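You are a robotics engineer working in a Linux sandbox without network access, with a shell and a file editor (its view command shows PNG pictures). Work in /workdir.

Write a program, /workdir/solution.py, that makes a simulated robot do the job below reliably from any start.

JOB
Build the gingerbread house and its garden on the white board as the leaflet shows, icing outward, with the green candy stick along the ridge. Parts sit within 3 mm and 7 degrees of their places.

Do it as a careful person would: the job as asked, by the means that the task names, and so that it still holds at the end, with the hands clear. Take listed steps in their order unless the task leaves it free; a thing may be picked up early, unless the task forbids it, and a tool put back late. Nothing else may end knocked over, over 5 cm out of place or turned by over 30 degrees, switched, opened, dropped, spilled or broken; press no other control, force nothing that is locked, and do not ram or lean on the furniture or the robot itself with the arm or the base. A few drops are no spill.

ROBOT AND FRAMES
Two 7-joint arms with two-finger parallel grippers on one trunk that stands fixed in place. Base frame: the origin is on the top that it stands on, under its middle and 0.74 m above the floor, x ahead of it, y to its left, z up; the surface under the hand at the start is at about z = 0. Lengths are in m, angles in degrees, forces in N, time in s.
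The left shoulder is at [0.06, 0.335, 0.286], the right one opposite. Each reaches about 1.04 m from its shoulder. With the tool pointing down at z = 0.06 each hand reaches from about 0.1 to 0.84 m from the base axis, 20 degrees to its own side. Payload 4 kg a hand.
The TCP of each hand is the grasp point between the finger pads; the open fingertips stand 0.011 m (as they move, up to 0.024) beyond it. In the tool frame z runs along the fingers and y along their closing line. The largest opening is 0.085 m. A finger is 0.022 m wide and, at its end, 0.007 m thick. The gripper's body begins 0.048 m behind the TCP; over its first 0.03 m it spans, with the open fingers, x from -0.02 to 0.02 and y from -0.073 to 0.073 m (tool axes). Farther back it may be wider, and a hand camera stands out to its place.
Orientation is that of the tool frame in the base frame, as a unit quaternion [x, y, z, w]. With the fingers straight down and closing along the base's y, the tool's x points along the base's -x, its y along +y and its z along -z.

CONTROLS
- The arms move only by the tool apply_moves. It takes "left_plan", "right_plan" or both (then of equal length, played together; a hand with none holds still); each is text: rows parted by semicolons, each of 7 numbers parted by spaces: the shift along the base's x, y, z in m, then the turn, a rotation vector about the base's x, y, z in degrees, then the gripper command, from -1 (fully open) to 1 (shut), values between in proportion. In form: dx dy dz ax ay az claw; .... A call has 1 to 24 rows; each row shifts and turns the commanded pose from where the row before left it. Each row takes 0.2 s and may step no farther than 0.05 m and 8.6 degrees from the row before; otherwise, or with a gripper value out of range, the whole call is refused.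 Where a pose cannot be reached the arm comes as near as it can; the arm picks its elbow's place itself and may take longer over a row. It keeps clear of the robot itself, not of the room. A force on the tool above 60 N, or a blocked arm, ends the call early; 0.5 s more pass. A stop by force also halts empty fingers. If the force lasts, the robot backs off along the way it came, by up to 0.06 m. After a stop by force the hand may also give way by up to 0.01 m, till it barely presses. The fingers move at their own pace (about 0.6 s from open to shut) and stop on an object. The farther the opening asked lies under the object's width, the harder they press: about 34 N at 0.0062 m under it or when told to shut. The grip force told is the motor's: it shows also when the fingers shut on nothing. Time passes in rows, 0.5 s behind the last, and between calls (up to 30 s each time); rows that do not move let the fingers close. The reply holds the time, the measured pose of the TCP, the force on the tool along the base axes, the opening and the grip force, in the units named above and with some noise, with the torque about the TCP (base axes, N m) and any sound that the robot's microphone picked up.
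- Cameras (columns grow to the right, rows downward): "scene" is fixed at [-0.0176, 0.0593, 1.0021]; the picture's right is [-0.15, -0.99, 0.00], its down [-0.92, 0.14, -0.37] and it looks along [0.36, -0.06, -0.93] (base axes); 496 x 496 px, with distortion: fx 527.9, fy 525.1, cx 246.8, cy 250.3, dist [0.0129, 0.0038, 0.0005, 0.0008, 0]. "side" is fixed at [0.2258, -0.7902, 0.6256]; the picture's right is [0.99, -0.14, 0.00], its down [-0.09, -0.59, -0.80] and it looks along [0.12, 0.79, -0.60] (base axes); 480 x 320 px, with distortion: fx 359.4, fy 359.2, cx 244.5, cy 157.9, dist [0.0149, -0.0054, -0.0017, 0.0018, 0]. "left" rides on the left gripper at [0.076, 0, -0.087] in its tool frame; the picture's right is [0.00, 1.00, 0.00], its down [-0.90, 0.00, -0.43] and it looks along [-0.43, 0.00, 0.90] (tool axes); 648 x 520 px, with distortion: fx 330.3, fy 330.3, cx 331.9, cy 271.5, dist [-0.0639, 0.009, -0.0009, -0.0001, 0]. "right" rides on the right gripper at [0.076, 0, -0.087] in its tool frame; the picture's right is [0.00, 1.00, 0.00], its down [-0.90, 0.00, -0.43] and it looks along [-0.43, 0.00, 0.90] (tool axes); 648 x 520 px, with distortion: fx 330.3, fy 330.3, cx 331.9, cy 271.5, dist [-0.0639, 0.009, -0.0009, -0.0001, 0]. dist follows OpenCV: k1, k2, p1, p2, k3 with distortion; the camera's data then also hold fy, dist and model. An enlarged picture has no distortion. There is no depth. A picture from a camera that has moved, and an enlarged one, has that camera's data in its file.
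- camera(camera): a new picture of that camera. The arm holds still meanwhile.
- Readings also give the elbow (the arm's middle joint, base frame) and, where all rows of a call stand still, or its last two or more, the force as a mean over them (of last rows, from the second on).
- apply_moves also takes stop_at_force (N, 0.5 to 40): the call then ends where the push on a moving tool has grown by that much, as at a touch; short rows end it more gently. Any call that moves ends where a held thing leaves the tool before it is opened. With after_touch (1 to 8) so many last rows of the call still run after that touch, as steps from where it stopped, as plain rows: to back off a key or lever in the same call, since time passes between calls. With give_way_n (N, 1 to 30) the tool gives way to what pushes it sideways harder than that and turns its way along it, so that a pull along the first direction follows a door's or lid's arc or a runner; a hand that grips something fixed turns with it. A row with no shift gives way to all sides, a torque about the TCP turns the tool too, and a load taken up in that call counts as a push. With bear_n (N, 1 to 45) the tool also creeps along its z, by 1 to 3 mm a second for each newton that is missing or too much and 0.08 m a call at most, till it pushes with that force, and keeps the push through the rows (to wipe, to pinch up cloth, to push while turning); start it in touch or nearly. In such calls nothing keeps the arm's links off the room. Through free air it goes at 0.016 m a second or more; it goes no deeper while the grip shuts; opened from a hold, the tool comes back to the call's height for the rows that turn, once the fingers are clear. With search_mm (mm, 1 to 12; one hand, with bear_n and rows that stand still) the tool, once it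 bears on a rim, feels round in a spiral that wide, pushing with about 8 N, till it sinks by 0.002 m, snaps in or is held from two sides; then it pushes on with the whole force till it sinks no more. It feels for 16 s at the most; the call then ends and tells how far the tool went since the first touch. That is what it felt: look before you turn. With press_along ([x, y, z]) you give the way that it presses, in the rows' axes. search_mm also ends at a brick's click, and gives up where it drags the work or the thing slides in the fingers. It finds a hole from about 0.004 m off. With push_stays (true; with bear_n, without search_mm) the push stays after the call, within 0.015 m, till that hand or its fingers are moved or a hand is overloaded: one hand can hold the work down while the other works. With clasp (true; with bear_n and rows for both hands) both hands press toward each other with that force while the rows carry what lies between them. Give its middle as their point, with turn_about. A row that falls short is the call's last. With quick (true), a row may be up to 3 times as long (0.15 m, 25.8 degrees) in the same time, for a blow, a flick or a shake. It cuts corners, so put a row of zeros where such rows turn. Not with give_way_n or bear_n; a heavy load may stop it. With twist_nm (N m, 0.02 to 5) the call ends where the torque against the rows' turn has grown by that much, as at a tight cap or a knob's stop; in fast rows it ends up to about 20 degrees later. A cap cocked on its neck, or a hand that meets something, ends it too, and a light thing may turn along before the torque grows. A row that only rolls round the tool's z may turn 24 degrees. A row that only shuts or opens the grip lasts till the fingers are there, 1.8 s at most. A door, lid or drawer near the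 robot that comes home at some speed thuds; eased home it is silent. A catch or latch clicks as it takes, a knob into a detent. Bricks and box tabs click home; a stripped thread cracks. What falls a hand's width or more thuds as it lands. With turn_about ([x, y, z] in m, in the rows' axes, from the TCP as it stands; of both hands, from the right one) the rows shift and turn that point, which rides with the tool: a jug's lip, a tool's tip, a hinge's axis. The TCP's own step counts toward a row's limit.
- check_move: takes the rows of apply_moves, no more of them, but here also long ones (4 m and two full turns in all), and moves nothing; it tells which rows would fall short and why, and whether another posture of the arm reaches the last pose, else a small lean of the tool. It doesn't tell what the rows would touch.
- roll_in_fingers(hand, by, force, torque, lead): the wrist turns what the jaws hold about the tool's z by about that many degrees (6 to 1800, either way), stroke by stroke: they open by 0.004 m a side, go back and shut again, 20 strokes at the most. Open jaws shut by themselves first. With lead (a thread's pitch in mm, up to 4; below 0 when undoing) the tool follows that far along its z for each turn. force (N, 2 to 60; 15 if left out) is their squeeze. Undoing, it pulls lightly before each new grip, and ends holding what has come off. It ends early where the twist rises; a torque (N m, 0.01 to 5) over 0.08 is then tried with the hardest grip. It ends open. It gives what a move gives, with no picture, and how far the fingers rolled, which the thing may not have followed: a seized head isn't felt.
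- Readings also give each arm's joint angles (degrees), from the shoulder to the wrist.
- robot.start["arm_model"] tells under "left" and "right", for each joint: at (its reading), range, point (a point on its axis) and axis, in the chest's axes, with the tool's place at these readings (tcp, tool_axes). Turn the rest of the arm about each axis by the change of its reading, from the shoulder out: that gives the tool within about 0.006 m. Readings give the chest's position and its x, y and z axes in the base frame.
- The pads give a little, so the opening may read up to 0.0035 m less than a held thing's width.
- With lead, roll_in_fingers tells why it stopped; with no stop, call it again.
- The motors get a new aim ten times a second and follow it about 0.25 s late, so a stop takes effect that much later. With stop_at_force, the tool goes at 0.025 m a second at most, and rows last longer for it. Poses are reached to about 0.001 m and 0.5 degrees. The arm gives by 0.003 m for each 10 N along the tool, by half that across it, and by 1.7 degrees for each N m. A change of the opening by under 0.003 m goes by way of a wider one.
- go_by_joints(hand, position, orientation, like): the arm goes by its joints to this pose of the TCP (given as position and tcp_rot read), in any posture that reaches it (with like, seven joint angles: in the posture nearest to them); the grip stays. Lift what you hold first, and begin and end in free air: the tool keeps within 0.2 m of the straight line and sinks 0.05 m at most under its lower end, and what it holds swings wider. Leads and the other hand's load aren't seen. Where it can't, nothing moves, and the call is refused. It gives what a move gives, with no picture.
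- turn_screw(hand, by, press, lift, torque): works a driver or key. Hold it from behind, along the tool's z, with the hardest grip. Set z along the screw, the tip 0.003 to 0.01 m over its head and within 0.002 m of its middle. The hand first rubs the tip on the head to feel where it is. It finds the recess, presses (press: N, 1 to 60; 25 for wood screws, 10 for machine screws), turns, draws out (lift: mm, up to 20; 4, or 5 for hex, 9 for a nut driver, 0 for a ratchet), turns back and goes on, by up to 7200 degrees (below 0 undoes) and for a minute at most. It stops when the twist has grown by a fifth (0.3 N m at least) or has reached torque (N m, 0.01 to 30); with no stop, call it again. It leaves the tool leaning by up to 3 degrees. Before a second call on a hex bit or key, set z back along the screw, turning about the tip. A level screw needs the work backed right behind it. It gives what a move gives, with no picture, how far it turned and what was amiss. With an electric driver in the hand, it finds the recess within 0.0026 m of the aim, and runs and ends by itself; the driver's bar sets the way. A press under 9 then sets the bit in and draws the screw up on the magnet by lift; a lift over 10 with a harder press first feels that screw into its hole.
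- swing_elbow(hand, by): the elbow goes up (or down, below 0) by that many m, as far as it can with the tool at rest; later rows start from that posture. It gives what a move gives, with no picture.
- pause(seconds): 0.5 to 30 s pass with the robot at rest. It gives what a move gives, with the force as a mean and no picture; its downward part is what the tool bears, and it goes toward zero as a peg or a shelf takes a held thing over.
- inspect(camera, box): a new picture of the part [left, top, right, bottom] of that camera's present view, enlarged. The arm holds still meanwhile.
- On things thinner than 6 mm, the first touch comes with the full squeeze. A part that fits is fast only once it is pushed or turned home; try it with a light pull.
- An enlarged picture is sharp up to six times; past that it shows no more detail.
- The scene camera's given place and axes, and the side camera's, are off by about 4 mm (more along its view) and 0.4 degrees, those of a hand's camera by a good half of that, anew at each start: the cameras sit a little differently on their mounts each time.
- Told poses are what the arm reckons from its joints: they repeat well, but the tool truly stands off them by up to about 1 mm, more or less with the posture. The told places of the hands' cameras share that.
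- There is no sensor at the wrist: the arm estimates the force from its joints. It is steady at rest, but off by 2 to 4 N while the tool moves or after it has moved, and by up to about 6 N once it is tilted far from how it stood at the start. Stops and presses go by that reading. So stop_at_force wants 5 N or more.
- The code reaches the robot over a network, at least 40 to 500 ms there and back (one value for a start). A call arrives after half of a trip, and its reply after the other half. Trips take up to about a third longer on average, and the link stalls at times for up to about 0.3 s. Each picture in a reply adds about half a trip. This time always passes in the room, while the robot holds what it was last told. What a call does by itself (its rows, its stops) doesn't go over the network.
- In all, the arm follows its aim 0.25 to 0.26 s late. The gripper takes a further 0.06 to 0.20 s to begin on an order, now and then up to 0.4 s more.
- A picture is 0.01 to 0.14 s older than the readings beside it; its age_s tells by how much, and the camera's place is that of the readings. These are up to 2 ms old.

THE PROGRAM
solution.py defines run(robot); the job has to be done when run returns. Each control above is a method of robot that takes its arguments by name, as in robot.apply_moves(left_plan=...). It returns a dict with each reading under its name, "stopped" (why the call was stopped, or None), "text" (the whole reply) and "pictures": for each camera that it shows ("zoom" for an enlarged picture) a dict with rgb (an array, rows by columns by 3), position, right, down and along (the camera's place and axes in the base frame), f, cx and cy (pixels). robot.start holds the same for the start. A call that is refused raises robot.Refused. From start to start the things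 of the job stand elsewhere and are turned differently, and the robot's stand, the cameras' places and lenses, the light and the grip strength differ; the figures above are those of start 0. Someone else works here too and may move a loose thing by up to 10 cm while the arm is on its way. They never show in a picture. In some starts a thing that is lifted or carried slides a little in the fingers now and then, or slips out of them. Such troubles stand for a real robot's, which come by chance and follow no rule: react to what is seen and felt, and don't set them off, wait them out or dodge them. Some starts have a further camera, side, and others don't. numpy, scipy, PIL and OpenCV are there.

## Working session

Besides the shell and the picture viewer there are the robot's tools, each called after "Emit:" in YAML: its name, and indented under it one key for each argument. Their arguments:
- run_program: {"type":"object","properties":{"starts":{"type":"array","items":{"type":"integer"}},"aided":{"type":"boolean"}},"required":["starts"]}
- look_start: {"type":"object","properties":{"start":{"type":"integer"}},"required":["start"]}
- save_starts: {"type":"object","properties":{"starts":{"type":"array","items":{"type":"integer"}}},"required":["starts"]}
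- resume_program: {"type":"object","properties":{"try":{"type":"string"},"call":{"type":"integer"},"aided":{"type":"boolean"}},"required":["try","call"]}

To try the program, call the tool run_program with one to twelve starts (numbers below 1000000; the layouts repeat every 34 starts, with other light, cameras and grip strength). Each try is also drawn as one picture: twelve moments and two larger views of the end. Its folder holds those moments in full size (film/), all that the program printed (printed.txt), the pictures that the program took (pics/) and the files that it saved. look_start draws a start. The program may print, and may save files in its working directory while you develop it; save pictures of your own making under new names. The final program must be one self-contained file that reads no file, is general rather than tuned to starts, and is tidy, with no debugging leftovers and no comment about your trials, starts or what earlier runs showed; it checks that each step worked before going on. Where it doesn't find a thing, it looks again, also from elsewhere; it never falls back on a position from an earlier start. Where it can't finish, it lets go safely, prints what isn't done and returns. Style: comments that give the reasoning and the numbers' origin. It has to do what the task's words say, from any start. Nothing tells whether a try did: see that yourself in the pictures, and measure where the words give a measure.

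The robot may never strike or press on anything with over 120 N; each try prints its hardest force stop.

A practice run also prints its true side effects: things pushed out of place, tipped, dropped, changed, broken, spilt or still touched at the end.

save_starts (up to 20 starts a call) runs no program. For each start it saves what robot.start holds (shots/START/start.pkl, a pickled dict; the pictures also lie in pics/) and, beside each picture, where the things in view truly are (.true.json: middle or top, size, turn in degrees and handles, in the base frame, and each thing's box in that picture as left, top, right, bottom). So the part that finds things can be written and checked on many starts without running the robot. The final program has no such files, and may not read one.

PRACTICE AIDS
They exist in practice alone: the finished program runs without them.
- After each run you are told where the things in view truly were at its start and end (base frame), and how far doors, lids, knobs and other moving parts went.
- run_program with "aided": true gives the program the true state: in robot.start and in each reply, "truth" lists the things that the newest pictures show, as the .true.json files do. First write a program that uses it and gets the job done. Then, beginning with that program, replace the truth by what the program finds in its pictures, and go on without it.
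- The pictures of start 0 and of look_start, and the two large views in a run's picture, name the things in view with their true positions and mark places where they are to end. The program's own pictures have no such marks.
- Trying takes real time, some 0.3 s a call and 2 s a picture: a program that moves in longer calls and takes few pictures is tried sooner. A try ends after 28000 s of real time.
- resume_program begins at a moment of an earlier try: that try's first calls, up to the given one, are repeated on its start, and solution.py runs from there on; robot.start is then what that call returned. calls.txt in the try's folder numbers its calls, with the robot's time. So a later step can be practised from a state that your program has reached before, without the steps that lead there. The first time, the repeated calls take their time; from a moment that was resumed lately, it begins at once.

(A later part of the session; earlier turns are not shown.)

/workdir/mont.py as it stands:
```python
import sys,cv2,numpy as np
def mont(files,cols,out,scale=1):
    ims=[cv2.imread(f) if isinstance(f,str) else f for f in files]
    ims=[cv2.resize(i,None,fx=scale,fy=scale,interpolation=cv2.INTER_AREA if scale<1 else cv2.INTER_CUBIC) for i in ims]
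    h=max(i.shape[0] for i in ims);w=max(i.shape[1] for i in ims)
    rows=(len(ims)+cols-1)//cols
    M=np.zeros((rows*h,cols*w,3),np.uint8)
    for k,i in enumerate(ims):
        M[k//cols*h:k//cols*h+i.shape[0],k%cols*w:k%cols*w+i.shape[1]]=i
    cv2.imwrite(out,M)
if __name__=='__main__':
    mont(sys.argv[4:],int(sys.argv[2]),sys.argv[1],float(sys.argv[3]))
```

Emit:
run_program:
  starts: [0]

```text
start 0: the program ran to its end; ended at 154 s after 119 calls; force stops 0; side effects: none; picture: runs/006_start0/film.png
truly, at the start (base frame, m): slotted house board middle [0.398, 0.039, 0.01], turned 89.0 degrees; gingerbread side wall middle [0.268, 0.268, 0.047], turned -89.0 degrees; gingerbread door gable middle [0.36, 0.269, 0.064], turned -89.0 degrees; gingerbread roof middle [0.452, 0.27, 0.056], turned -89.0 degrees; gingerbread fence middle [0.244, -0.178, 0.034], turned -99.0 degrees; candy cane middle [0.263, -0.257, 0.044], turned -9.0 degrees; gingerbread side wall middle [0.314, 0.268, 0.047], turned -89.0 degrees; gingerbread window gable middle [0.406, 0.27, 0.064], turned -89.0 degrees; gingerbread roof middle [0.498, 0.271, 0.056], turned -89.0 degrees; gingerbread fence middle [0.289, -0.185, 0.034], turned -99.0 degrees; candy cane middle [0.322, -0.266, 0.044], turned -9.0 degrees; gingerbread door piece middle [0.198, -0.171, 0.04], turned -99.0 degrees; tabbed tree half middle [0.335, -0.192, 0.048], turned -99.0 degrees; pointed tree half middle [0.38, -0.199, 0.051], turned -99.0 degrees; lollipop middle [0.347, -0.374, 0.008], turned -66.0 degrees; candy stick middle [0.369, -0.274, 0.069], turned -9.0 degrees
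truly, at the end (base frame, m): slotted house board middle [0.398, 0.039, 0.01], turned 89.0 degrees; gingerbread side wall middle [0.268, 0.268, 0.047], turned -89.0 degrees; gingerbread door gable middle [0.36, 0.269, 0.064], turned -89.0 degrees; gingerbread roof middle [0.452, 0.27, 0.056], turned -89.0 degrees; gingerbread fence middle [0.243, -0.178, 0.044], turned -170.0 degrees; candy cane middle [0.263, -0.257, 0.044], turned -9.0 degrees; gingerbread side wall middle [0.314, 0.268, 0.047], turned -89.0 degrees; gingerbread window gable middle [0.406, 0.27, 0.064], turned -89.0 degrees; gingerbread roof middle [0.498, 0.271, 0.056], turned -89.0 degrees; gingerbread fence middle [0.289, -0.185, 0.034], turned -99.0 degrees; candy cane middle [0.322, -0.266, 0.044], turned -9.0 degrees; gingerbread door piece middle [0.196, -0.17, 0.05], turned -170.0 degrees; tabbed tree half middle [0.335, -0.193, 0.058], turned -170.0 degrees; pointed tree half middle [0.38, -0.199, 0.062], turned -170.0 degrees; lollipop middle [0.347, -0.374, 0.008], turned -66.0 degrees; candy stick middle [0.369, -0.274, 0.069], turned -9.0 degrees
1, 0.3, -2.3]
move right [ 0.263 -0.257  0.28 ] err mm [-1.3 -0.7 -0.1] deg [0.01 0.11 0.05] t 129.2 q [-55.4, 41.9, -123.6, 120.1, 33.8, 86.9, 92.7] F [0.2, 0.0, -1.2]
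move right [ 0.33 -0.16  0.28] err mm [-1.1 -0.9 -0.3] deg [ 0.23 -0.11  0.11] t 131.3 q [-29.5, 39.9, -102.8, 106.9, 39.0, 84.8, 99.2] F [1.2, -1.6, -2.0]
move right [ 0.263 -0.257  0.26 ] err mm [-0.2 -0.3 -0.1] deg [ 0.11 -0.01  0.17] t 133.4 q [-54.9, 42.1, -121.0, 123.0, 35.3, 83.3, 92.4] F [0.4, 0.2, -0.7]
move right [ 0.263 -0.257  0.11 ] err mm [-1.  -0.1  0.3] deg [ 0.22 -0.13  0.17] t 134.8 q [-38.7, 46.0, -91.6, 141.8, 58.3, 57.7, 76.8] F [0.4, 0.3, -0.2]
move right [ 0.263 -0.257  0.085] err mm [-1.  -0.2 -0.1] deg [0.12 0.11 0.17] t 136.6 q [-34.4, 48.0, -84.9, 143.9, 65.3, 54.4, 71.6] F [-0.1, -0.2, 0.5]
grip 0.41 0.0248 0.0 [0.6, -0.7, 0.8] 137.7
move right [ 0.263 -0.257  0.24 ] err mm [-0.9 -0.6  0.4] deg [ 0.34 -0.03  0.28] t 139.1 q [-55.1, 41.6, -118.4, 126.0, 36.5, 78.9, 92.8] F [0.3, 0.8, -1.8]
move right [ 0.369 -0.274  0.24 ] err mm [-0.1 -0.4 -0.2] deg [0.26 0.32 0.17] t 140.3 q [-48.0, 47.9, -104.1, 112.3, 45.9, 84.8, 103.5] F [-0.8, 0.1, -1.5]
move right [ 0.369 -0.274  0.134] err mm [-1.2 -0.3 -1. ] deg [0.12 0.11 0.17] t 142.1 q [-42.6, 54.3, -90.8, 123.8, 58.7, 71.5, 95.0] F [1.2, 0.2, -0.7]
grip 1 0.0108 34.0 [1.2, -0.4, -1.3] 143.3
move right [ 0.369 -0.274  0.174] err mm [-0.8 -0.8 -0. ] deg [ 0.11 -0.01  0.17] t 144.9 q [-45.1, 51.6, -96.5, 120.1, 53.1, 76.3, 98.5] F [0.0, -0.3, -2.8]
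move right [ 0.369 -0.274  0.28 ] err mm [-0.6 -0.2 -0.2] deg [0.24 0.1  0.28] t 146.1 q [-49.7, 44.8, -107.3, 107.4, 42.1, 89.2, 106.6] F [-0.1, 0.2, -1.6]
move right [ 0.33 -0.16  0.28] err mm [-0.7 -0.7 -0.4] deg [ 0.23 -0.23  0.  ] t 147.4 q [-29.8, 39.3, -102.4, 106.9, 38.7, 84.3, 99.6] F [-0.3, -0.2, 0.1]
move right [ 0.369 -0.274  0.26 ] err mm [-0.3 -1.1 -0.3] deg [0.12 0.11 0.05] t 148.8 q [-49.2, 45.8, -105.4, 110.0, 43.7, 86.5, 105.4] F [-0.3, 2.0, -1.2]
move right [ 0.369 -0.274  0.159] err mm [-1.1 -0.6 -0.8] deg [ 0.11 -0.12  0.17] t 150.1 q [-44.2, 52.3, -94.3, 121.7, 55.1, 74.2, 97.3] F [0.7, 0.1, -0.5]
move right [ 0.369 -0.274  0.134] err mm [-0.6  0.  -0.5] deg [ 0.11 -0.12  0.17] t 151.7 q [-42.5, 54.0, -90.6, 123.8, 58.7, 71.3, 95.0] F [-0.5, -0.9, -0.2]
grip 0.41 0.0256 0.0 [-0.5, -1.0, -0.7] 152.8
move right [ 0.369 -0.274  0.24 ] err mm [-1.  -0.8 -1. ] deg [ 0.21 -0.25  0.17] t 154.0 q [-48.6, 47.1, -103.8, 113.0, 45.8, 83.8, 103.8] F [0.6, 0.9, -2.5]
```

```bash
cd /workdir; cut -c1-170 runs/006_start0/printed.txt | sed -n 1,24p; python3 - <<'E'
import pickle,numpy as np
from mont import mont
L=pickle.load(open('runs/006_start0/ex3.pkl','rb'))
print([p['tag'] for p in L])
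g=lambda T:[np.ascontiguousarray(p['rgb'][::-1,::-1,::-1]) for t in T for p in L if p['tag']==t]
mont(g('doorz dooredge fencez fenceedge tree1z tree1edge tree2z canez stickz'.split()),3,'v/m1.png')
mont(g('racksidez racktop bigtop caneheld stickheld tree2held'.split()),3,'v/m2.png')
E
```

```text
move right [ 0.3  -0.45  0.3 ] err mm [-0.4 -0.8  0.3] deg [ 0.23 -0.11  0.  ] t 2.1 q [-97.4, 38.2, -113.6, 110.6, 34.5, 87.3, 156.6] F [0.6, 0.7, -0.7]
move left [ 0.2376 -0.1292  0.1501] err mm [-0.5531  0.4594  0.2188] deg [ 0.13  0.35 -0.04] t 4.6 q [58.3, 23.7, -18.5, 121.8, 66.4, 15.1, 104.5] F [-0.7, 2.4, -1.6]
move left [ 0.27   -0.2168  0.2303] err mm [-0.4885  0.4305  0.1905] deg [-0.07  0.36  0.03] t 7.2 q [51.7, 50.0, -34.2, 50.8, 15.9, 88.9, 111.8] F [0.0, 0.1, 0.2]
move left [0.3899 0.2525 0.2303] err mm [-0.1695 -0.0535  0.2905] deg [-0.22 -0.19 -0.1 ] t 10.9 q [-12.5, 13.3, -20.7, 108.5, -5.4, 62.7, 114.9] F [0.5, 2.5, 0.7]
move left [0.33 0.2  0.3 ] err mm [ 0.2 -0.4  0.2] deg [-0.11  0.11  0.23] t 14.1 q [-6.7, 1.2, -32.4, 106.9, 0.6, 72.1, 153.9] F [-2.0, 1.4, -0.5]
move left [0.33 0.2  0.3 ] err mm [ 0.1  0.2 -0.7] deg [-0.08 -0.08 -0.08] t 18.2 q [-27.3, 56.1, -121.3, 106.7, 47.2, 104.5, 175.1] F [0.1, 0.2, -0.3]
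move left [ 0.33   -0.0109  0.28  ] err mm [-0.4    -0.2639  0.1913] deg [ 0.36 -0.08 -0.43] t 20.6 q [-26.0, 93.5, -123.8, 132.4, 90.6, 55.7, 158.1] F [1.4, 1.7, -1.8]
move right [ 0.198 -0.171  0.24 ] err mm [-1.   0.3 -1. ] deg [-0.1  -0.24 -0.08] t 23.4 q [-27.7, 39.0, -118.0, 126.7, 35.0, 77.1, 155.2] F [0.9, -0.8, -1.4]
move right [ 0.198 -0.171  0.076] err mm [0.3 1.1 0.2] deg [-0.07  0.09 -0.17] t 26.0 q [-3.5, 52.3, -86.0, 145.1, 68.8, 57.8, 126.8] F [0.4, -0.1, -1.7]
grip 1 0.0056 32.5 [0.3, -0.1, -2.2] 27.4
move right [ 0.198 -0.171  0.108] err mm [-0.9  0.1 -0.4] deg [ 0.    0.   -0.17] t 28.8 q [-8.5, 49.2, -93.9, 142.6, 59.8, 60.8, 133.3] F [-0.5, -0.6, -2.8]
move right [ 0.198 -0.171  0.28 ] err mm [-1.5  0.1 -0.7] deg [-0.07  0.09 -0.17] t 30.2 q [-24.6, 43.4, -125.0, 120.7, 34.1, 88.2, 150.2] F [-0.7, 0.3, -2.6]
move right [ 0.33 -0.16  0.28] err mm [ 0.2  0.2 -0.1] deg [ 0.23 -0.11  0.  ] t 33.2 q [-32.6, 29.8, -93.9, 106.6, 30.6, 77.3, 110.9] F [-1.0, 0.0, -1.2]
move right [ 0.33 -0.16  0.28] err mm [-0.3  0.1 -0.3] deg [ 0.16 -0.   -0.16] t 36.4 q [-22.6, 52.6, -112.9, 106.7, 47.4, 96.9, 175.1] F [0.5, -0.5, -2.1]
move right [ 0.33 -0.16  0.28] err mm [-0.8  0.1 -0.5] deg [  0.24   0.12 -71.04] t 37.7 q [-9.8, 69.4, -129.4, 107.2, 54.9, 117.5, 175.3] F [0.1, -0.5, -1.3]
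move right [ 0.198 -0.171  0.26 ] err mm [-1.3  0.5 -0.7] deg [ -0.19  -0.16 -71.13] t 41.0 q [-33.2, 35.0, -119.6, 123.6, 30.8, 77.7, 90.9] F [1.3, -0.1, -0.5]
move right [ 0.198 -0.171  0.101] err mm [-0.5  0.6  0.1] deg [ -0.11  -0.25 -71.02] t 42.4 q [-6.9, 35.2, -78.9, 143.1, 54.7, 44.1, 74.9] F [-0.3, 0.9, 0.4]
STOPPED stopped in row 5 (right hand): the force on the tool changed by as much as was asked; the commanded pose now lies on the row's line, as far along as the tool got
move right [ 0.198 -0.171  0.076] err mm [-0.7  1.  10.3] deg [ -0.17   0.01 -71.13] t 43.9 q [-2.9, 36.5, -73.8, 144.4, 59.5, 41.5, 70.8] F [-0.1, 0.2, 1.1]
grip 0.41 0.0248 0.1 [0.5, 0.4, -0.1] 44.9
move right [ 0.198 -0.171  0.24 ] err mm [ 0.4  0.  -0.3] deg [ 0.24 -0.09  0.11] t 46.3 q [-33.7, 33.9, -116.4, 126.4, 31.5, 72.8, 92.6] F [-0.4, 0.3, -1.9]
move right [ 0.244 -0.178  0.24 ] err mm [-0.2 -0.1 -0.3] deg [ 0.35  0.3  -0.01] t 48.7 q [-18.7, 57.6, -123.1, 123.2, 45.2, 94.9, 144.5] F [0.0, 1.2, -0.5]
move right [ 0.244 -0.178  0.064] err mm [-0.2  0.1 -0.8] deg [ 0.17  0.15 -0.08] t 51.1 q [-10.1, 72.3, -96.7, 141.5, 73.7, 80.0, 129.9] F [-0.4, -0.5, 0.9]
grip 1 0.0053 31.5 [0.3, -0.4, -1.4] 52.4
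['rackside', 'racksidez', 'racktop', 'racktopz', 'bigtop', 'bigtopz', 'doorpre', 'doorheld', 'door', 'doorz', 'dooredge', 'doorback', 'fencepre', 'fenceheld', 'fence', 'fencez', 'fenceedge', 'fenceback', 'tree1pre', 'tree1held', 'tree1', 'tree1z', 'tree1edge', 'tree1back', 'tree2pre', 'tree2held', 'tree2', 'tree2z', 'tree2edge', 'tree2back', 'canepre', 'caneheld', 'cane', 'canez', 'stickpre', 'stickheld', 'stick', 'stickz']
```

View /workdir/v/m1.png

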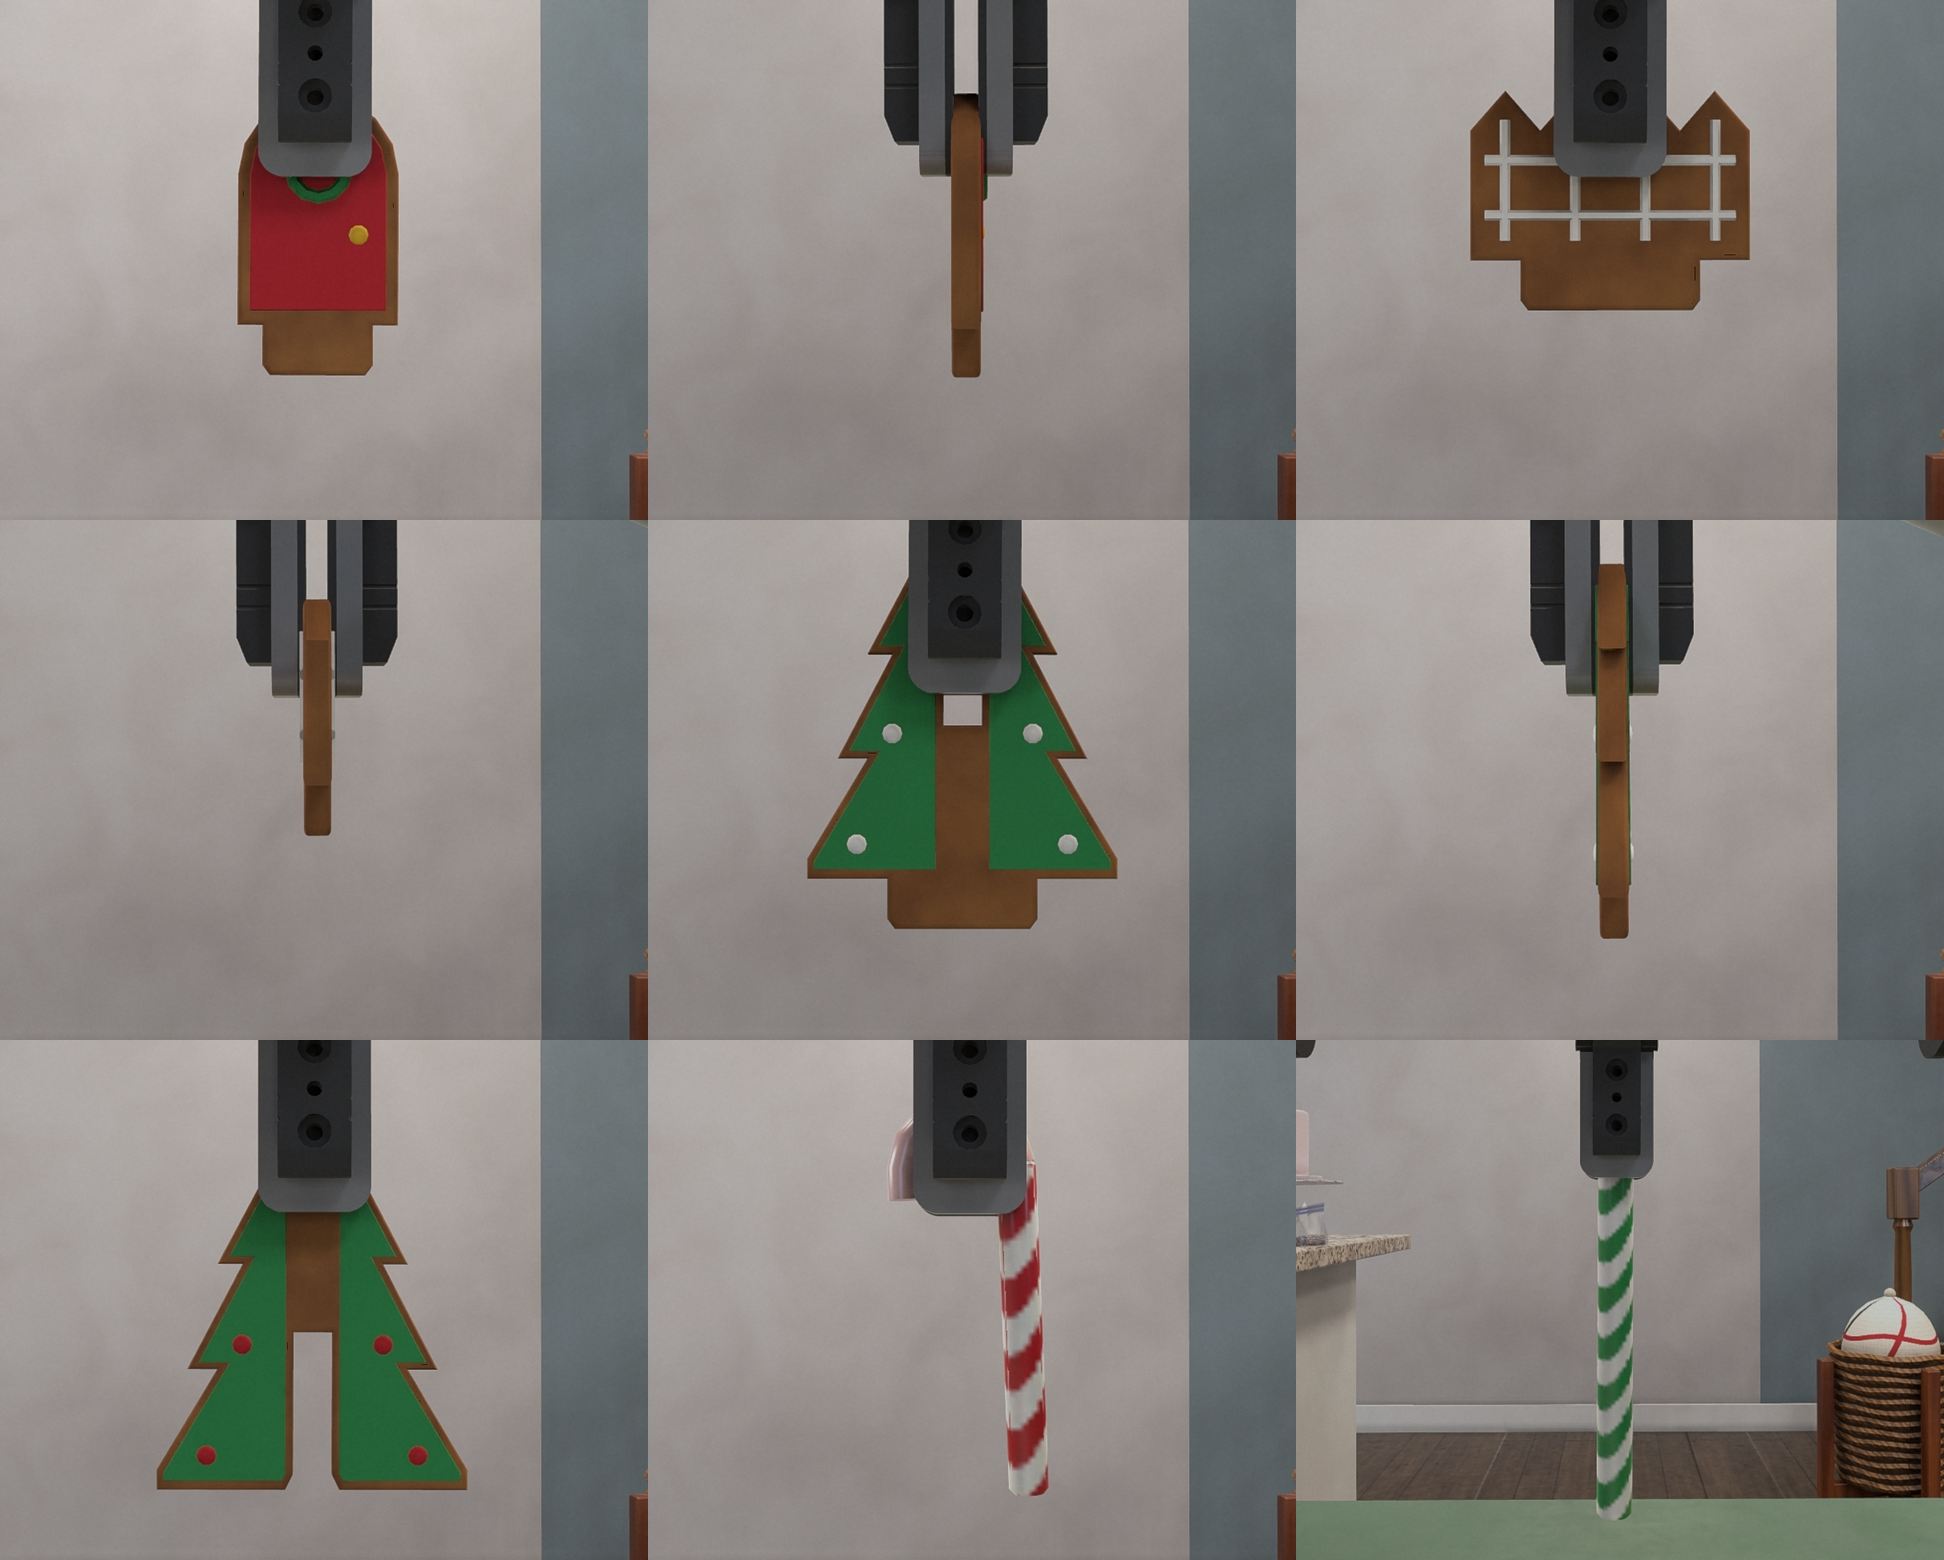

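View /workdir/v/m2.png

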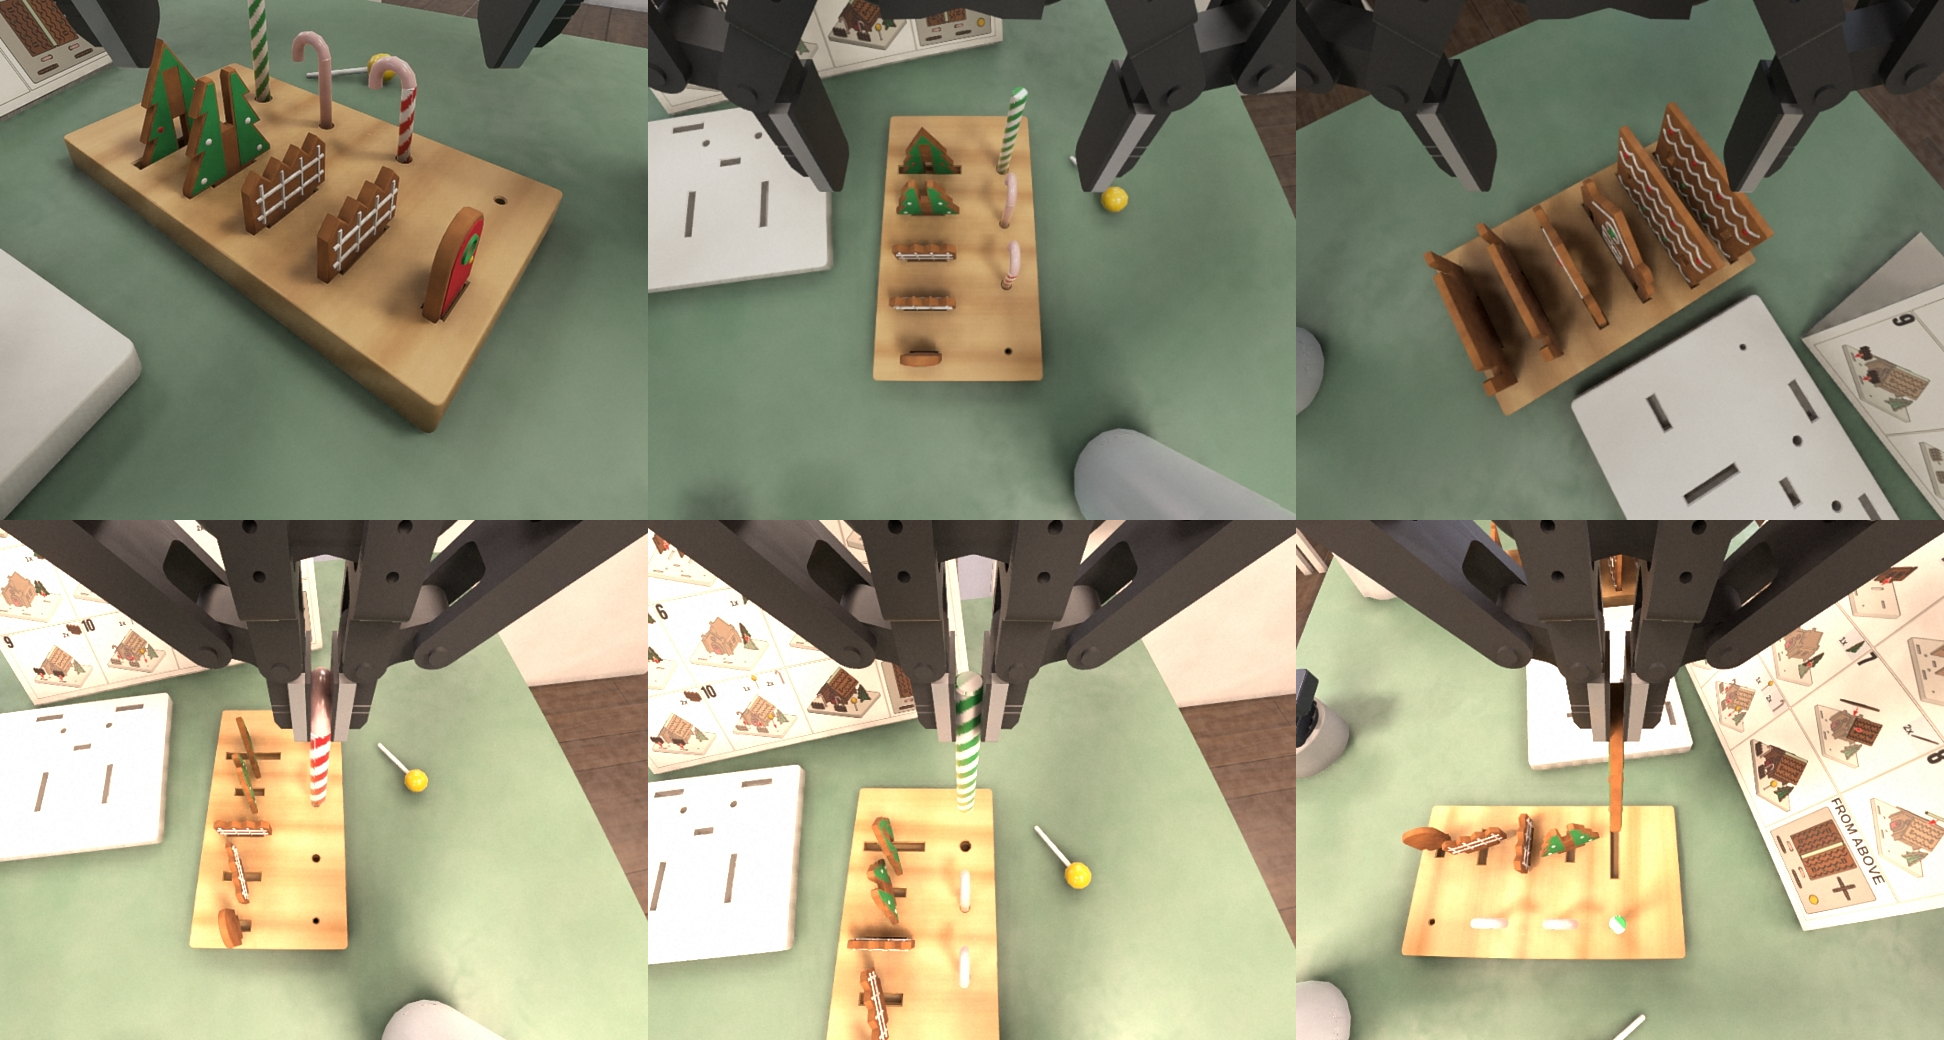

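```bash
cd /workdir; cat > meas.py <<'E'
import pickle,numpy as np,cv2
from scipy.spatial.transform import Rotation as Rot
from mont import mont
np.set_printoptions(precision=4,suppress=True,linewidth=200)
def proj(p,P):
    d=np.asarray(P)-p['position']; z=d@p['along']; x=d@p['right']/z; y=d@p['down']/z
    if 'dist' in p and p['dist'] is not None:
        k1,k2,p1,p2,k3=p['dist']; r=x*x+y*y; s=1+k1*r+k2*r*r
        x,y=x*s+2*p1*x*y+p2*(r+2*x*x), y*s+p1*(r+2*y*y)+2*p2*x*y
    return np.stack([p['cx']+p['f']*x,p['cy']+p.get('fy',p['f'])*y],-1)
def rect(p,O,U,V,ur,vr,s,grid=10):
    u=np.arange(ur[0]*s,ur[1]*s)/s; v=np.arange(vr[1]*s,vr[0]*s,-1)/s
    P=O+u[None,:,None]*U*1e-3+v[:,None,None]*V*1e-3
    m=proj(p,P).astype(np.float32)
    im=cv2.remap(np.ascontiguousarray(p['rgb'][:,:,::-1]),m[...,0],m[...,1],cv2.INTER_CUBIC)
    if grid:
        o=im.copy()
        for a in range(-(-ur[0]//grid)*grid,ur[1],grid):
            x=int((a-ur[0])*s); cv2.line(o,(x,0),(x,9999),(255,255,0),1); cv2.putText(im,str(a),(x+2,12),0,.4,(0,0,0),1);cv2.putText(o,str(a),(x+2,12),0,.4,(0,0,0),1)
        for a in range(-(-vr[0]//grid)*grid,vr[1],grid):
            y=int((vr[1]-a)*s); cv2.line(o,(0,y),(9999,y),(255,255,0),1); cv2.putText(im,str(a),(2,y-2),0,.4,(0,0,0),1);cv2.putText(o,str(a),(2,y-2),0,.4,(0,0,0),1)
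        im=cv2.addWeighted(im,.6,o,.4,0)
    return im
def load(f): 
    L=pickle.load(open(f,'rb')); return L,{p['tag']:p for p in L}
def tcp(p,h): return np.array(p['state'][h+'_position']),Rot.from_quat(p['state'][h+'_tcp_rot']).as_matrix()
E
python3 - <<'E'
from meas import *
for f,h,tags in (('runs/005_start0/ex2.pkl','left','wallz gable1z gable2z roofz roofback gable1'),('runs/006_start0/ex3.pkl','right','doorz fencez tree1z tree2z')):
    L,D=load(f)
    for t in tags.split():
        p=D[t]; T,R=tcp(p,h)
        sg=np.sign((p['position']-T)@R[:,1]); O=T+R[:,1]*sg*0.0025
        s=10
        im=rect(p,O,R[:,0],-R[:,2],(-75,75),(-112,15),s,0)
        lab=cv2.cvtColor(cv2.GaussianBlur(im,(0,0),1),cv2.COLOR_BGR2HSV)
        m=((lab[...,1]>125)&(lab[...,2]>30)).astype(np.uint8)
        m=cv2.morphologyEx(m,cv2.MORPH_OPEN,np.ones((3,3)))
        cs,hh=cv2.findContours(m,cv2.RETR_CCOMP,cv2.CHAIN_APPROX_NONE)
        i=max(range(len(cs)),key=lambda i:cv2.contourArea(cs[i]))
        c=cs[i][:,0].astype(float); x0=(c[:,0].min()+c[:,0].max())/2; y0=c[:,1].max()
        print(t,'cam',((p['position']-T)@R*1e3).round(0),'x0',x0/s-75,'bottom',15-y0/s)
        for j in [i]+[k for k in range(len(cs)) if hh[0,k,3]==i and cv2.contourArea(cs[k])>9000 and t=='roofz']:
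            a=cv2.approxPolyDP(cs[j],3.5,True)[:,0]
            print(' '.join('(%.1f,%.1f)'%((x-x0)/s,(y0-y)/s) for x,y in a))
E
```

```text
wallz cam [  -0. -258.   33.] x0 -9.099999999999994 bottom -73.1
(-65.9,0.3) (28.1,0.2) (28.4,3.2) (27.3,4.1) (12.1,3.8) (11.2,4.5) (8.5,3.9) (1.8,3.8) (0.9,4.2) (-2.5,3.8) (-6.2,4.1) (-7.0,5.3) (21.3,5.6) (21.4,5.1) (23.6,4.9) (26.8,5.1) (27.2,5.6) (29.8,5.8) (31.2,7.6) (31.6,15.6) (65.8,15.6) (65.8,73.5) (57.1,73.7) (55.8,73.0) (54.6,70.5) (54.6,45.1) (54.2,44.6) (47.2,44.9) (47.1,71.0) (45.6,73.7) (18.4,73.6) (18.4,50.6) (17.6,48.5) (15.9,46.8) (13.9,46.1) (1.7,45.9) (-1.6,46.7) (-3.1,48.1) (-4.1,50.2) (-4.3,73.6) (-32.2,73.7) (-33.7,71.0) (-33.8,45.0) (-40.8,44.7) (-41.1,70.6) (-43.0,73.7) (-52.2,73.7) (-52.3,15.8) (-24.4,15.8) (-23.2,15.0) (-24.0,14.6) (-24.1,13.6) (-22.9,13.5) (-22.8,12.7) (-23.6,12.2) (-24.3,12.7) (-27.4,12.5) (-27.9,11.4) (-26.6,11.1) (-26.6,10.6) (-28.3,11.0) (-30.4,10.2) (-30.2,5.4) (-29.2,5.0) (-30.1,4.6) (-29.1,4.5) (-29.4,4.0) (-65.9,3.8)
gable1z cam [  -1. -258.   32.] x0 -4.549999999999997 bottom -103.4
(-70.5,33.5) (-70.5,30.0) (-54.0,30.2) (-53.5,29.7) (-53.2,0.0) (-42.4,0.0) (-41.0,1.9) (-40.9,27.6) (-40.5,28.7) (-34.2,28.8) (-33.9,28.4) (-33.6,1.8) (-33.0,0.1) (-10.7,0.1) (-10.7,27.5) (-10.2,30.1) (13.8,30.5) (14.7,28.5) (14.8,0.2) (37.0,0.3) (37.8,2.3) (37.9,27.2) (38.2,28.8) (44.8,28.5) (45.0,2.8) (46.0,0.3) (57.4,0.3) (57.5,30.6) (57.1,31.0) (57.1,36.0) (70.3,36.4) (70.5,37.1) (57.4,37.2) (69.0,37.9) (67.8,38.3) (67.5,40.3) (66.8,40.8) (57.2,41.1) (57.5,41.5) (64.5,41.6) (63.0,42.0) (57.5,41.7) (57.0,48.5) (44.5,60.9) (49.9,66.6) (50.5,69.4) (43.0,76.9) (39.8,76.1) (34.4,71.0) (13.8,91.2) (13.8,80.9) (13.2,78.9) (11.8,77.3) (9.4,76.3) (-4.8,76.4) (-7.5,78.0) (-8.7,80.3) (-8.9,92.4) (-30.6,70.9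) (-36.0,76.1) (-39.1,76.8) (-46.6,69.8) (-46.8,68.4) (-46.0,66.6) (-40.5,60.8) (-53.0,48.2) (-53.1,41.0) (-58.8,40.6) (-65.7,41.0) (-65.8,39.6) (-64.5,39.1) (-53.4,38.7) (-53.9,38.0) (-53.1,37.3) (-53.6,33.8)
gable2z cam [  -1. -258.   33.] x0 -4.349999999999994 bottom -103.6
(-70.7,33.9) (-70.7,30.4) (-53.5,30.3) (-53.1,0.3) (-41.8,0.3) (-40.6,3.0) (-40.6,28.8) (-40.2,29.2) (-34.0,29.2) (-33.6,27.8) (-33.5,2.6) (-32.6,0.3) (37.0,0.0) (38.0,2.2) (38.1,28.8) (38.5,29.2) (44.8,29.2) (45.1,28.9) (45.2,3.0) (46.5,0.0) (57.8,0.0) (57.9,30.3) (57.5,30.8) (57.5,35.6) (58.0,36.0) (70.5,36.0) (70.7,36.7) (57.6,36.9) (59.8,37.5) (69.0,37.6) (68.0,37.8) (67.8,39.9) (67.0,40.4) (62.9,40.5) (61.9,39.9) (60.8,40.5) (59.2,40.0) (57.5,40.8) (57.2,49.0) (44.8,61.3) (50.2,67.2) (50.9,69.8) (43.5,77.2) (40.1,76.6) (34.6,71.4) (13.8,91.8) (13.8,80.9) (12.2,78.0) (9.4,76.6) (-3.9,76.4) (-7.0,77.9) (-8.6,80.5) (-8.9,92.7) (-30.2,71.4) (-35.6,76.4) (-39.1,77.2) (-46.5,70.2) (-46.5,68.8) (-45.8,66.9) (-40.4,61.3) (-53.0,48.5) (-53.0,41.2) (-62.0,41.1) (-65.7,41.6) (-65.8,40.1) (-64.2,39.5) (-53.4,39.2) (-53.0,37.3) (-53.5,34.1)
roofz cam [  -1. -259.   32.] x0 -4.0 bottom -88.1
(67.7,87.9) (65.5,89.0) (13.3,88.7) (13.2,65.5) (12.6,63.6) (10.9,61.7) (9.1,60.9) (-4.7,60.8) (-7.1,61.7) (-9.3,64.8) (-9.7,88.7) (-64.0,88.3) (-65.7,86.1) (-65.6,26.9) (-66.4,26.6) (-66.6,25.4) (-65.7,24.5) (-66.1,24.2) (-65.6,22.7) (-66.2,19.9) (-65.8,19.4) (-67.3,18.9) (-71.0,18.9) (-71.0,15.5) (-66.4,15.5) (-65.9,15.0) (-65.8,2.9) (-65.4,1.7) (-63.7,0.3) (-61.5,0.0) (65.7,0.4) (67.4,0.9) (68.9,3.3) (68.6,20.7) (70.3,21.5) (69.0,21.8) (68.6,23.1) (68.5,37.5) (69.2,38.2) (68.7,42.7) (70.1,43.3) (70.5,41.3) (71.0,41.7) (70.8,43.1) (69.9,44.0) (68.4,44.0) (68.4,47.3) (68.9,48.1) (68.4,51.6) (68.4,84.3)
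(-46.5,43.4) (-38.7,43.2) (-38.6,36.7) (-39.5,35.6) (-38.7,35.3) (-38.9,28.5) (-46.7,28.7)
(41.8,43.7) (49.6,43.4) (49.7,29.3) (49.3,28.8) (41.7,29.0)
roofback cam [  2. 259.  32.] x0 -0.04999999999999716 bottom -88.0
(-65.5,87.2) (-66.2,47.2) (-69.8,48.0) (-69.8,47.2) (-67.0,46.2) (-66.2,46.9) (-65.8,44.0) (-67.0,42.4) (-67.2,41.1) (-66.7,40.8) (-66.2,42.4) (-65.8,34.5) (-66.2,34.1) (-73.7,34.1) (-75.0,27.5) (-67.3,27.4) (-66.5,32.6) (-66.0,32.9) (-66.0,22.1) (-66.5,21.2) (-66.0,20.1) (-66.2,3.0) (-64.8,0.7) (-63.5,0.2) (65.3,0.0) (66.7,0.3) (68.2,1.8) (68.5,14.2) (69.0,14.8) (75.0,14.7) (75.0,18.2) (69.0,18.3) (68.5,18.7) (68.3,22.1) (68.8,23.1) (68.5,23.6) (70.5,24.6) (70.2,25.9) (68.5,25.7) (68.2,26.3) (68.3,85.6) (67.0,88.1) (65.5,88.6) (13.2,88.5) (13.2,78.7) (15.8,75.6) (18.6,73.9) (20.4,74.1) (22.4,75.5) (27.9,81.7) (33.5,75.7) (36.4,73.9) (38.5,74.2) (40.2,75.5) (45.8,81.5) (51.2,75.7) (54.1,73.9) (56.2,74.2) (58.0,75.5) (62.5,81.1) (64.0,80.7) (64.7,79.2) (60.5,74.0) (57.5,71.8) (55.1,71.2) (52.2,71.8) (49.5,73.9) (46.0,78.6) (42.0,73.5) (39.5,71.7) (37.0,71.1) (34.0,71.9) (32.4,73.2) (28.1,78.7) (25.1,74.4) (21.4,71.7) (19.1,71.1) (17.4,71.5) (13.4,74.1) (13.2,73.8) (13.2,65.2) (12.2,63.0) (10.8,61.4) (17.4,54.5) (18.6,54.0) (20.9,54.5) (28.1,61.8) (33.6,55.7) (35.4,54.4) (37.4,54.0) (40.1,55.6) (46.0,61.7) (51.2,55.9) (53.1,54.4) (55.0,54.0) (58.0,55.6) (63.0,61.3) (64.8,59.6) (62.6,56.7) (57.6,52.0) (55.0,51.3) (52.0,52.1) (49.6,53.8) (46.0,58.7) (41.9,53.5) (39.8,52.0) (37.8,51.4) (34.5,51.9) (32.8,53.0) (29.4,56.4) (28.1,58.7) (24.6,54.0) (21.9,52.0) (18.4,51.4) (16.2,52.0) (13.8,53.9) (11.2,56.8) (10.2,58.8) (9.1,56.7) (6.0,53.5) (3.9,51.9) (0.8,51.4) (-1.6,52.1) (-3.9,53.8) (-6.5,56.7) (-7.7,58.9) (-11.6,53.7) (-14.1,52.0) (-16.2,51.4) (-19.1,52.1) (-21.9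,54.0) (-25.4,58.9) (-29.1,54.1) (-32.1,51.9) (-34.6,51.4) (-37.5,52.3) (-40.2,54.5) (-43.5,58.9) (-44.6,56.7) (-47.2,53.8) (-49.8,52.0) (-53.0,51.5) (-57.5,53.9) (-62.2,59.7) (-62.1,60.4) (-60.6,61.5) (-55.8,55.9) (-52.6,54.2) (-51.0,54.5) (-49.2,55.7) (-43.5,62.0) (-38.0,55.9) (-35.0,54.2) (-33.0,54.5) (-31.2,55.8) (-25.8,61.9) (-18.4,54.6) (-16.4,54.1) (-14.8,54.7) (-7.7,61.8) (-9.4,65.3) (-9.6,76.3) (-10.8,74.4) (-13.8,72.0) (-17.6,71.4) (-19.2,71.9) (-21.9,73.9) (-25.6,78.7) (-26.6,76.7) (-29.2,73.7) (-31.6,71.9) (-34.6,71.3) (-37.0,71.9) (-39.5,73.7) (-43.5,78.7) (-45.1,75.9) (-47.8,73.2) (-49.6,71.9) (-52.4,71.3) (-54.6,72.0) (-57.5,73.8) (-62.0,79.3) (-62.0,80.5) (-60.1,81.3) (-55.9,75.9) (-54.0,74.4) (-52.1,74.0) (-49.0,75.7) (-43.2,81.7) (-37.6,75.5) (-36.1,74.4) (-34.0,74.0) (-31.2,75.6) (-25.6,81.8) (-19.9,75.6) (-18.2,74.3) (-16.1,74.0) (-13.2,75.8) (-9.4,80.0) (-9.3,88.5) (-62.6,88.8) (-64.3,88.4)
gable1 cam [  -1. -258.   32.] x0 -6.200000000000003 bottom -105.7
(-68.8,35.4) (-68.8,32.6) (-64.6,33.0) (-59.1,32.4) (-54.4,32.8) (-53.6,32.4) (-52.5,29.1) (-52.2,2.3) (-51.1,0.8) (-42.3,0.7) (-40.5,1.9) (-39.5,3.7) (-39.1,27.0) (-38.5,30.1) (-34.3,30.3) (-32.8,28.9) (-32.7,4.9) (-31.7,2.1) (-29.7,0.7) (-10.9,0.8) (-9.5,1.8) (-8.9,5.5) (-8.7,30.2) (-7.9,31.9) (-5.0,32.6) (13.5,32.7) (15.3,32.0) (16.0,30.0) (16.5,22.3) (16.2,3.2) (16.7,1.5) (26.5,0.9) (27.8,0.0) (29.1,1.3) (34.1,1.4) (36.0,0.8) (38.3,2.1) (39.4,4.5) (40.1,28.8) (41.0,30.0) (44.2,30.4) (46.0,29.3) (46.2,7.6) (46.8,3.4) (49.0,1.0) (57.9,0.9) (59.1,2.9) (59.4,31.9) (58.4,33.6) (58.5,37.5) (59.2,38.7) (60.4,39.4) (64.4,39.2) (66.4,39.7) (68.0,39.3) (68.8,41.2) (68.6,42.0) (67.5,42.5) (59.3,42.9) (58.6,43.7) (59.0,45.3) (58.4,50.5) (46.2,62.4) (46.3,63.9) (50.9,68.4) (51.6,71.3) (44.9,78.2) (43.1,78.5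) (41.5,78.0) (36.9,73.7) (35.6,73.3) (18.7,89.8) (15.7,92.1) (15.6,83.4) (14.6,80.6) (11.8,78.4) (-2.6,77.9) (-5.5,79.4) (-7.1,81.6) (-7.6,83.7) (-7.5,93.2) (-8.0,93.5) (-28.4,73.4) (-30.1,73.6) (-34.5,77.8) (-37.2,78.5) (-44.8,71.7) (-45.0,70.5) (-44.2,68.7) (-39.5,64.0) (-39.1,63.0) (-51.2,50.1) (-51.6,43.2) (-53.1,42.5) (-63.7,42.8) (-64.1,42.2) (-63.2,41.1) (-52.3,40.1) (-52.0,38.2) (-53.0,36.0) (-55.1,35.5)
doorz cam [ -0. 260.  33.] x0 -0.5499999999999972 bottom -63.0
(11.2,51.0) (10.8,44.0) (9.9,41.7) (6.3,39.1) (5.8,37.3) (3.6,35.2) (0.1,34.1) (-3.4,35.0) (-5.8,37.5) (-6.5,39.3) (-8.7,39.7) (-10.8,41.2) (-12.2,44.0) (-12.2,49.0) (-14.4,46.1) (-15.8,40.1) (-15.8,10.2) (-10.8,9.8) (-10.9,2.1) (-9.6,0.2) (9.2,0.0) (10.7,1.9) (10.7,9.7) (11.2,10.1) (15.7,10.1) (15.8,40.1) (14.7,46.0)
fencez cam [ -1. 261.  31.] x0 -1.0999999999999943 bottom -49.3
(27.7,36.0) (21.0,43.5) (14.3,35.9) (13.8,35.8) (11.6,38.0) (11.7,31.3) (19.6,31.3) (19.8,38.1) (21.3,38.5) (22.4,37.9) (22.4,31.4) (25.1,31.3) (25.5,30.7) (25.2,28.8) (22.4,28.6) (22.4,20.3) (25.1,20.2) (25.6,18.7) (25.1,17.7) (22.4,17.6) (22.2,13.7) (19.9,13.9) (19.7,17.6) (8.4,17.6) (8.3,13.8) (7.8,13.5) (5.8,13.8) (5.7,17.5) (-5.7,17.6) (-5.7,14.0) (-6.2,13.5) (-8.3,13.8) (-8.4,17.6) (-19.7,17.6) (-19.9,13.8) (-21.6,13.4) (-22.4,13.8) (-22.4,17.5) (-25.1,17.6) (-25.5,18.2) (-25.3,20.0) (-22.4,20.3) (-22.4,28.4) (-25.2,28.6) (-25.6,29.7) (-25.1,31.2) (-22.5,31.2) (-22.4,38.1) (-20.6,38.3) (-19.9,37.8) (-19.8,31.2) (-11.7,31.2) (-11.6,38.0) (-13.9,35.7) (-14.4,35.8) (-21.2,43.3) (-27.8,35.8) (-27.8,10.3) (-18.0,10.0) (-17.7,1.9) (-16.2,0.0) (16.5,0.2) (17.8,2.0) (18.0,10.1) (27.8,10.3)
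tree1z cam [  1. 261.  33.] x0 -1.25 bottom -70.0
(-11.7,69.0) (-18.9,55.2) (-14.4,54.9) (-14.2,54.4) (-24.6,34.1) (-19.4,34.1) (-19.1,33.5) (-30.6,14.0) (-30.9,10.0) (-15.1,9.9) (-14.8,1.8) (-13.3,0.0) (13.4,0.1) (14.8,1.9) (15.2,10.1) (30.8,10.2) (30.9,14.0) (18.9,33.7) (19.2,34.3) (24.4,34.5) (13.8,54.6) (14.2,55.1) (18.4,55.3) (11.9,67.3) (12.2,65.0) (16.6,56.9) (16.1,56.5) (12.1,56.5) (11.9,56.1) (22.6,36.0) (22.1,35.3) (17.8,35.4) (16.9,34.9) (29.6,14.1) (29.9,12.0) (5.5,11.6) (5.2,12.2) (5.2,46.7) (4.0,46.7) (4.0,40.8) (3.6,40.3) (-4.0,40.3) (-4.2,46.7) (-5.2,46.9) (-5.7,46.4) (-5.2,11.8) (-17.4,11.3) (-29.9,11.7) (-29.9,13.5) (-17.2,35.1) (-22.6,35.1) (-22.9,35.6) (-12.3,56.0) (-16.4,56.3) (-16.9,56.9) (-11.6,67.2)
tree2z cam [ -1. 260.  32.] x0 -19.200000000000003 bottom -75.8
(7.3,55.4) (1.6,45.1) (5.5,44.8) (6.0,43.9) (-4.5,24.1) (-4.4,23.6) (0.9,23.6) (1.2,23.1) (-11.7,1.7) (-11.8,0.0) (11.1,0.0) (11.7,0.9) (11.9,52.8) (8.7,54.0)
```

```bash
cd /workdir; cat > m2.py <<'E'
from meas import *
from scipy.optimize import least_squares
from scipy.ndimage import map_coordinates as mc
L,D=load('runs/004_start0/ex1.pkl')
views=[p for p in L if p['tag'] in('board','boardz')]+[L[22]]
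# features: centre x,y, half sizes (outer rim), board frame
F0=np.array([[-65,20,5,27],[15,20,5,27],[83,25,17,5],[-25,-34,13,5],[-75,-84,20,5],[25,-84,20,5],[-53,-60,6,6],[3,-60,6,6],[90,-62,4.5,4.5]],float)
a=np.radians(89); U=np.array([np.cos(a),np.sin(a),0]);V=np.array([-np.sin(a),np.cos(a),0]); O=np.array([.398,.039,.02])
im=rect(L[22],O,U,V,(-135,135),(-105,105),6,10); cv2.imwrite('v/m1.png',im)
E
python3 m2.py
```

```text
(no output)
```

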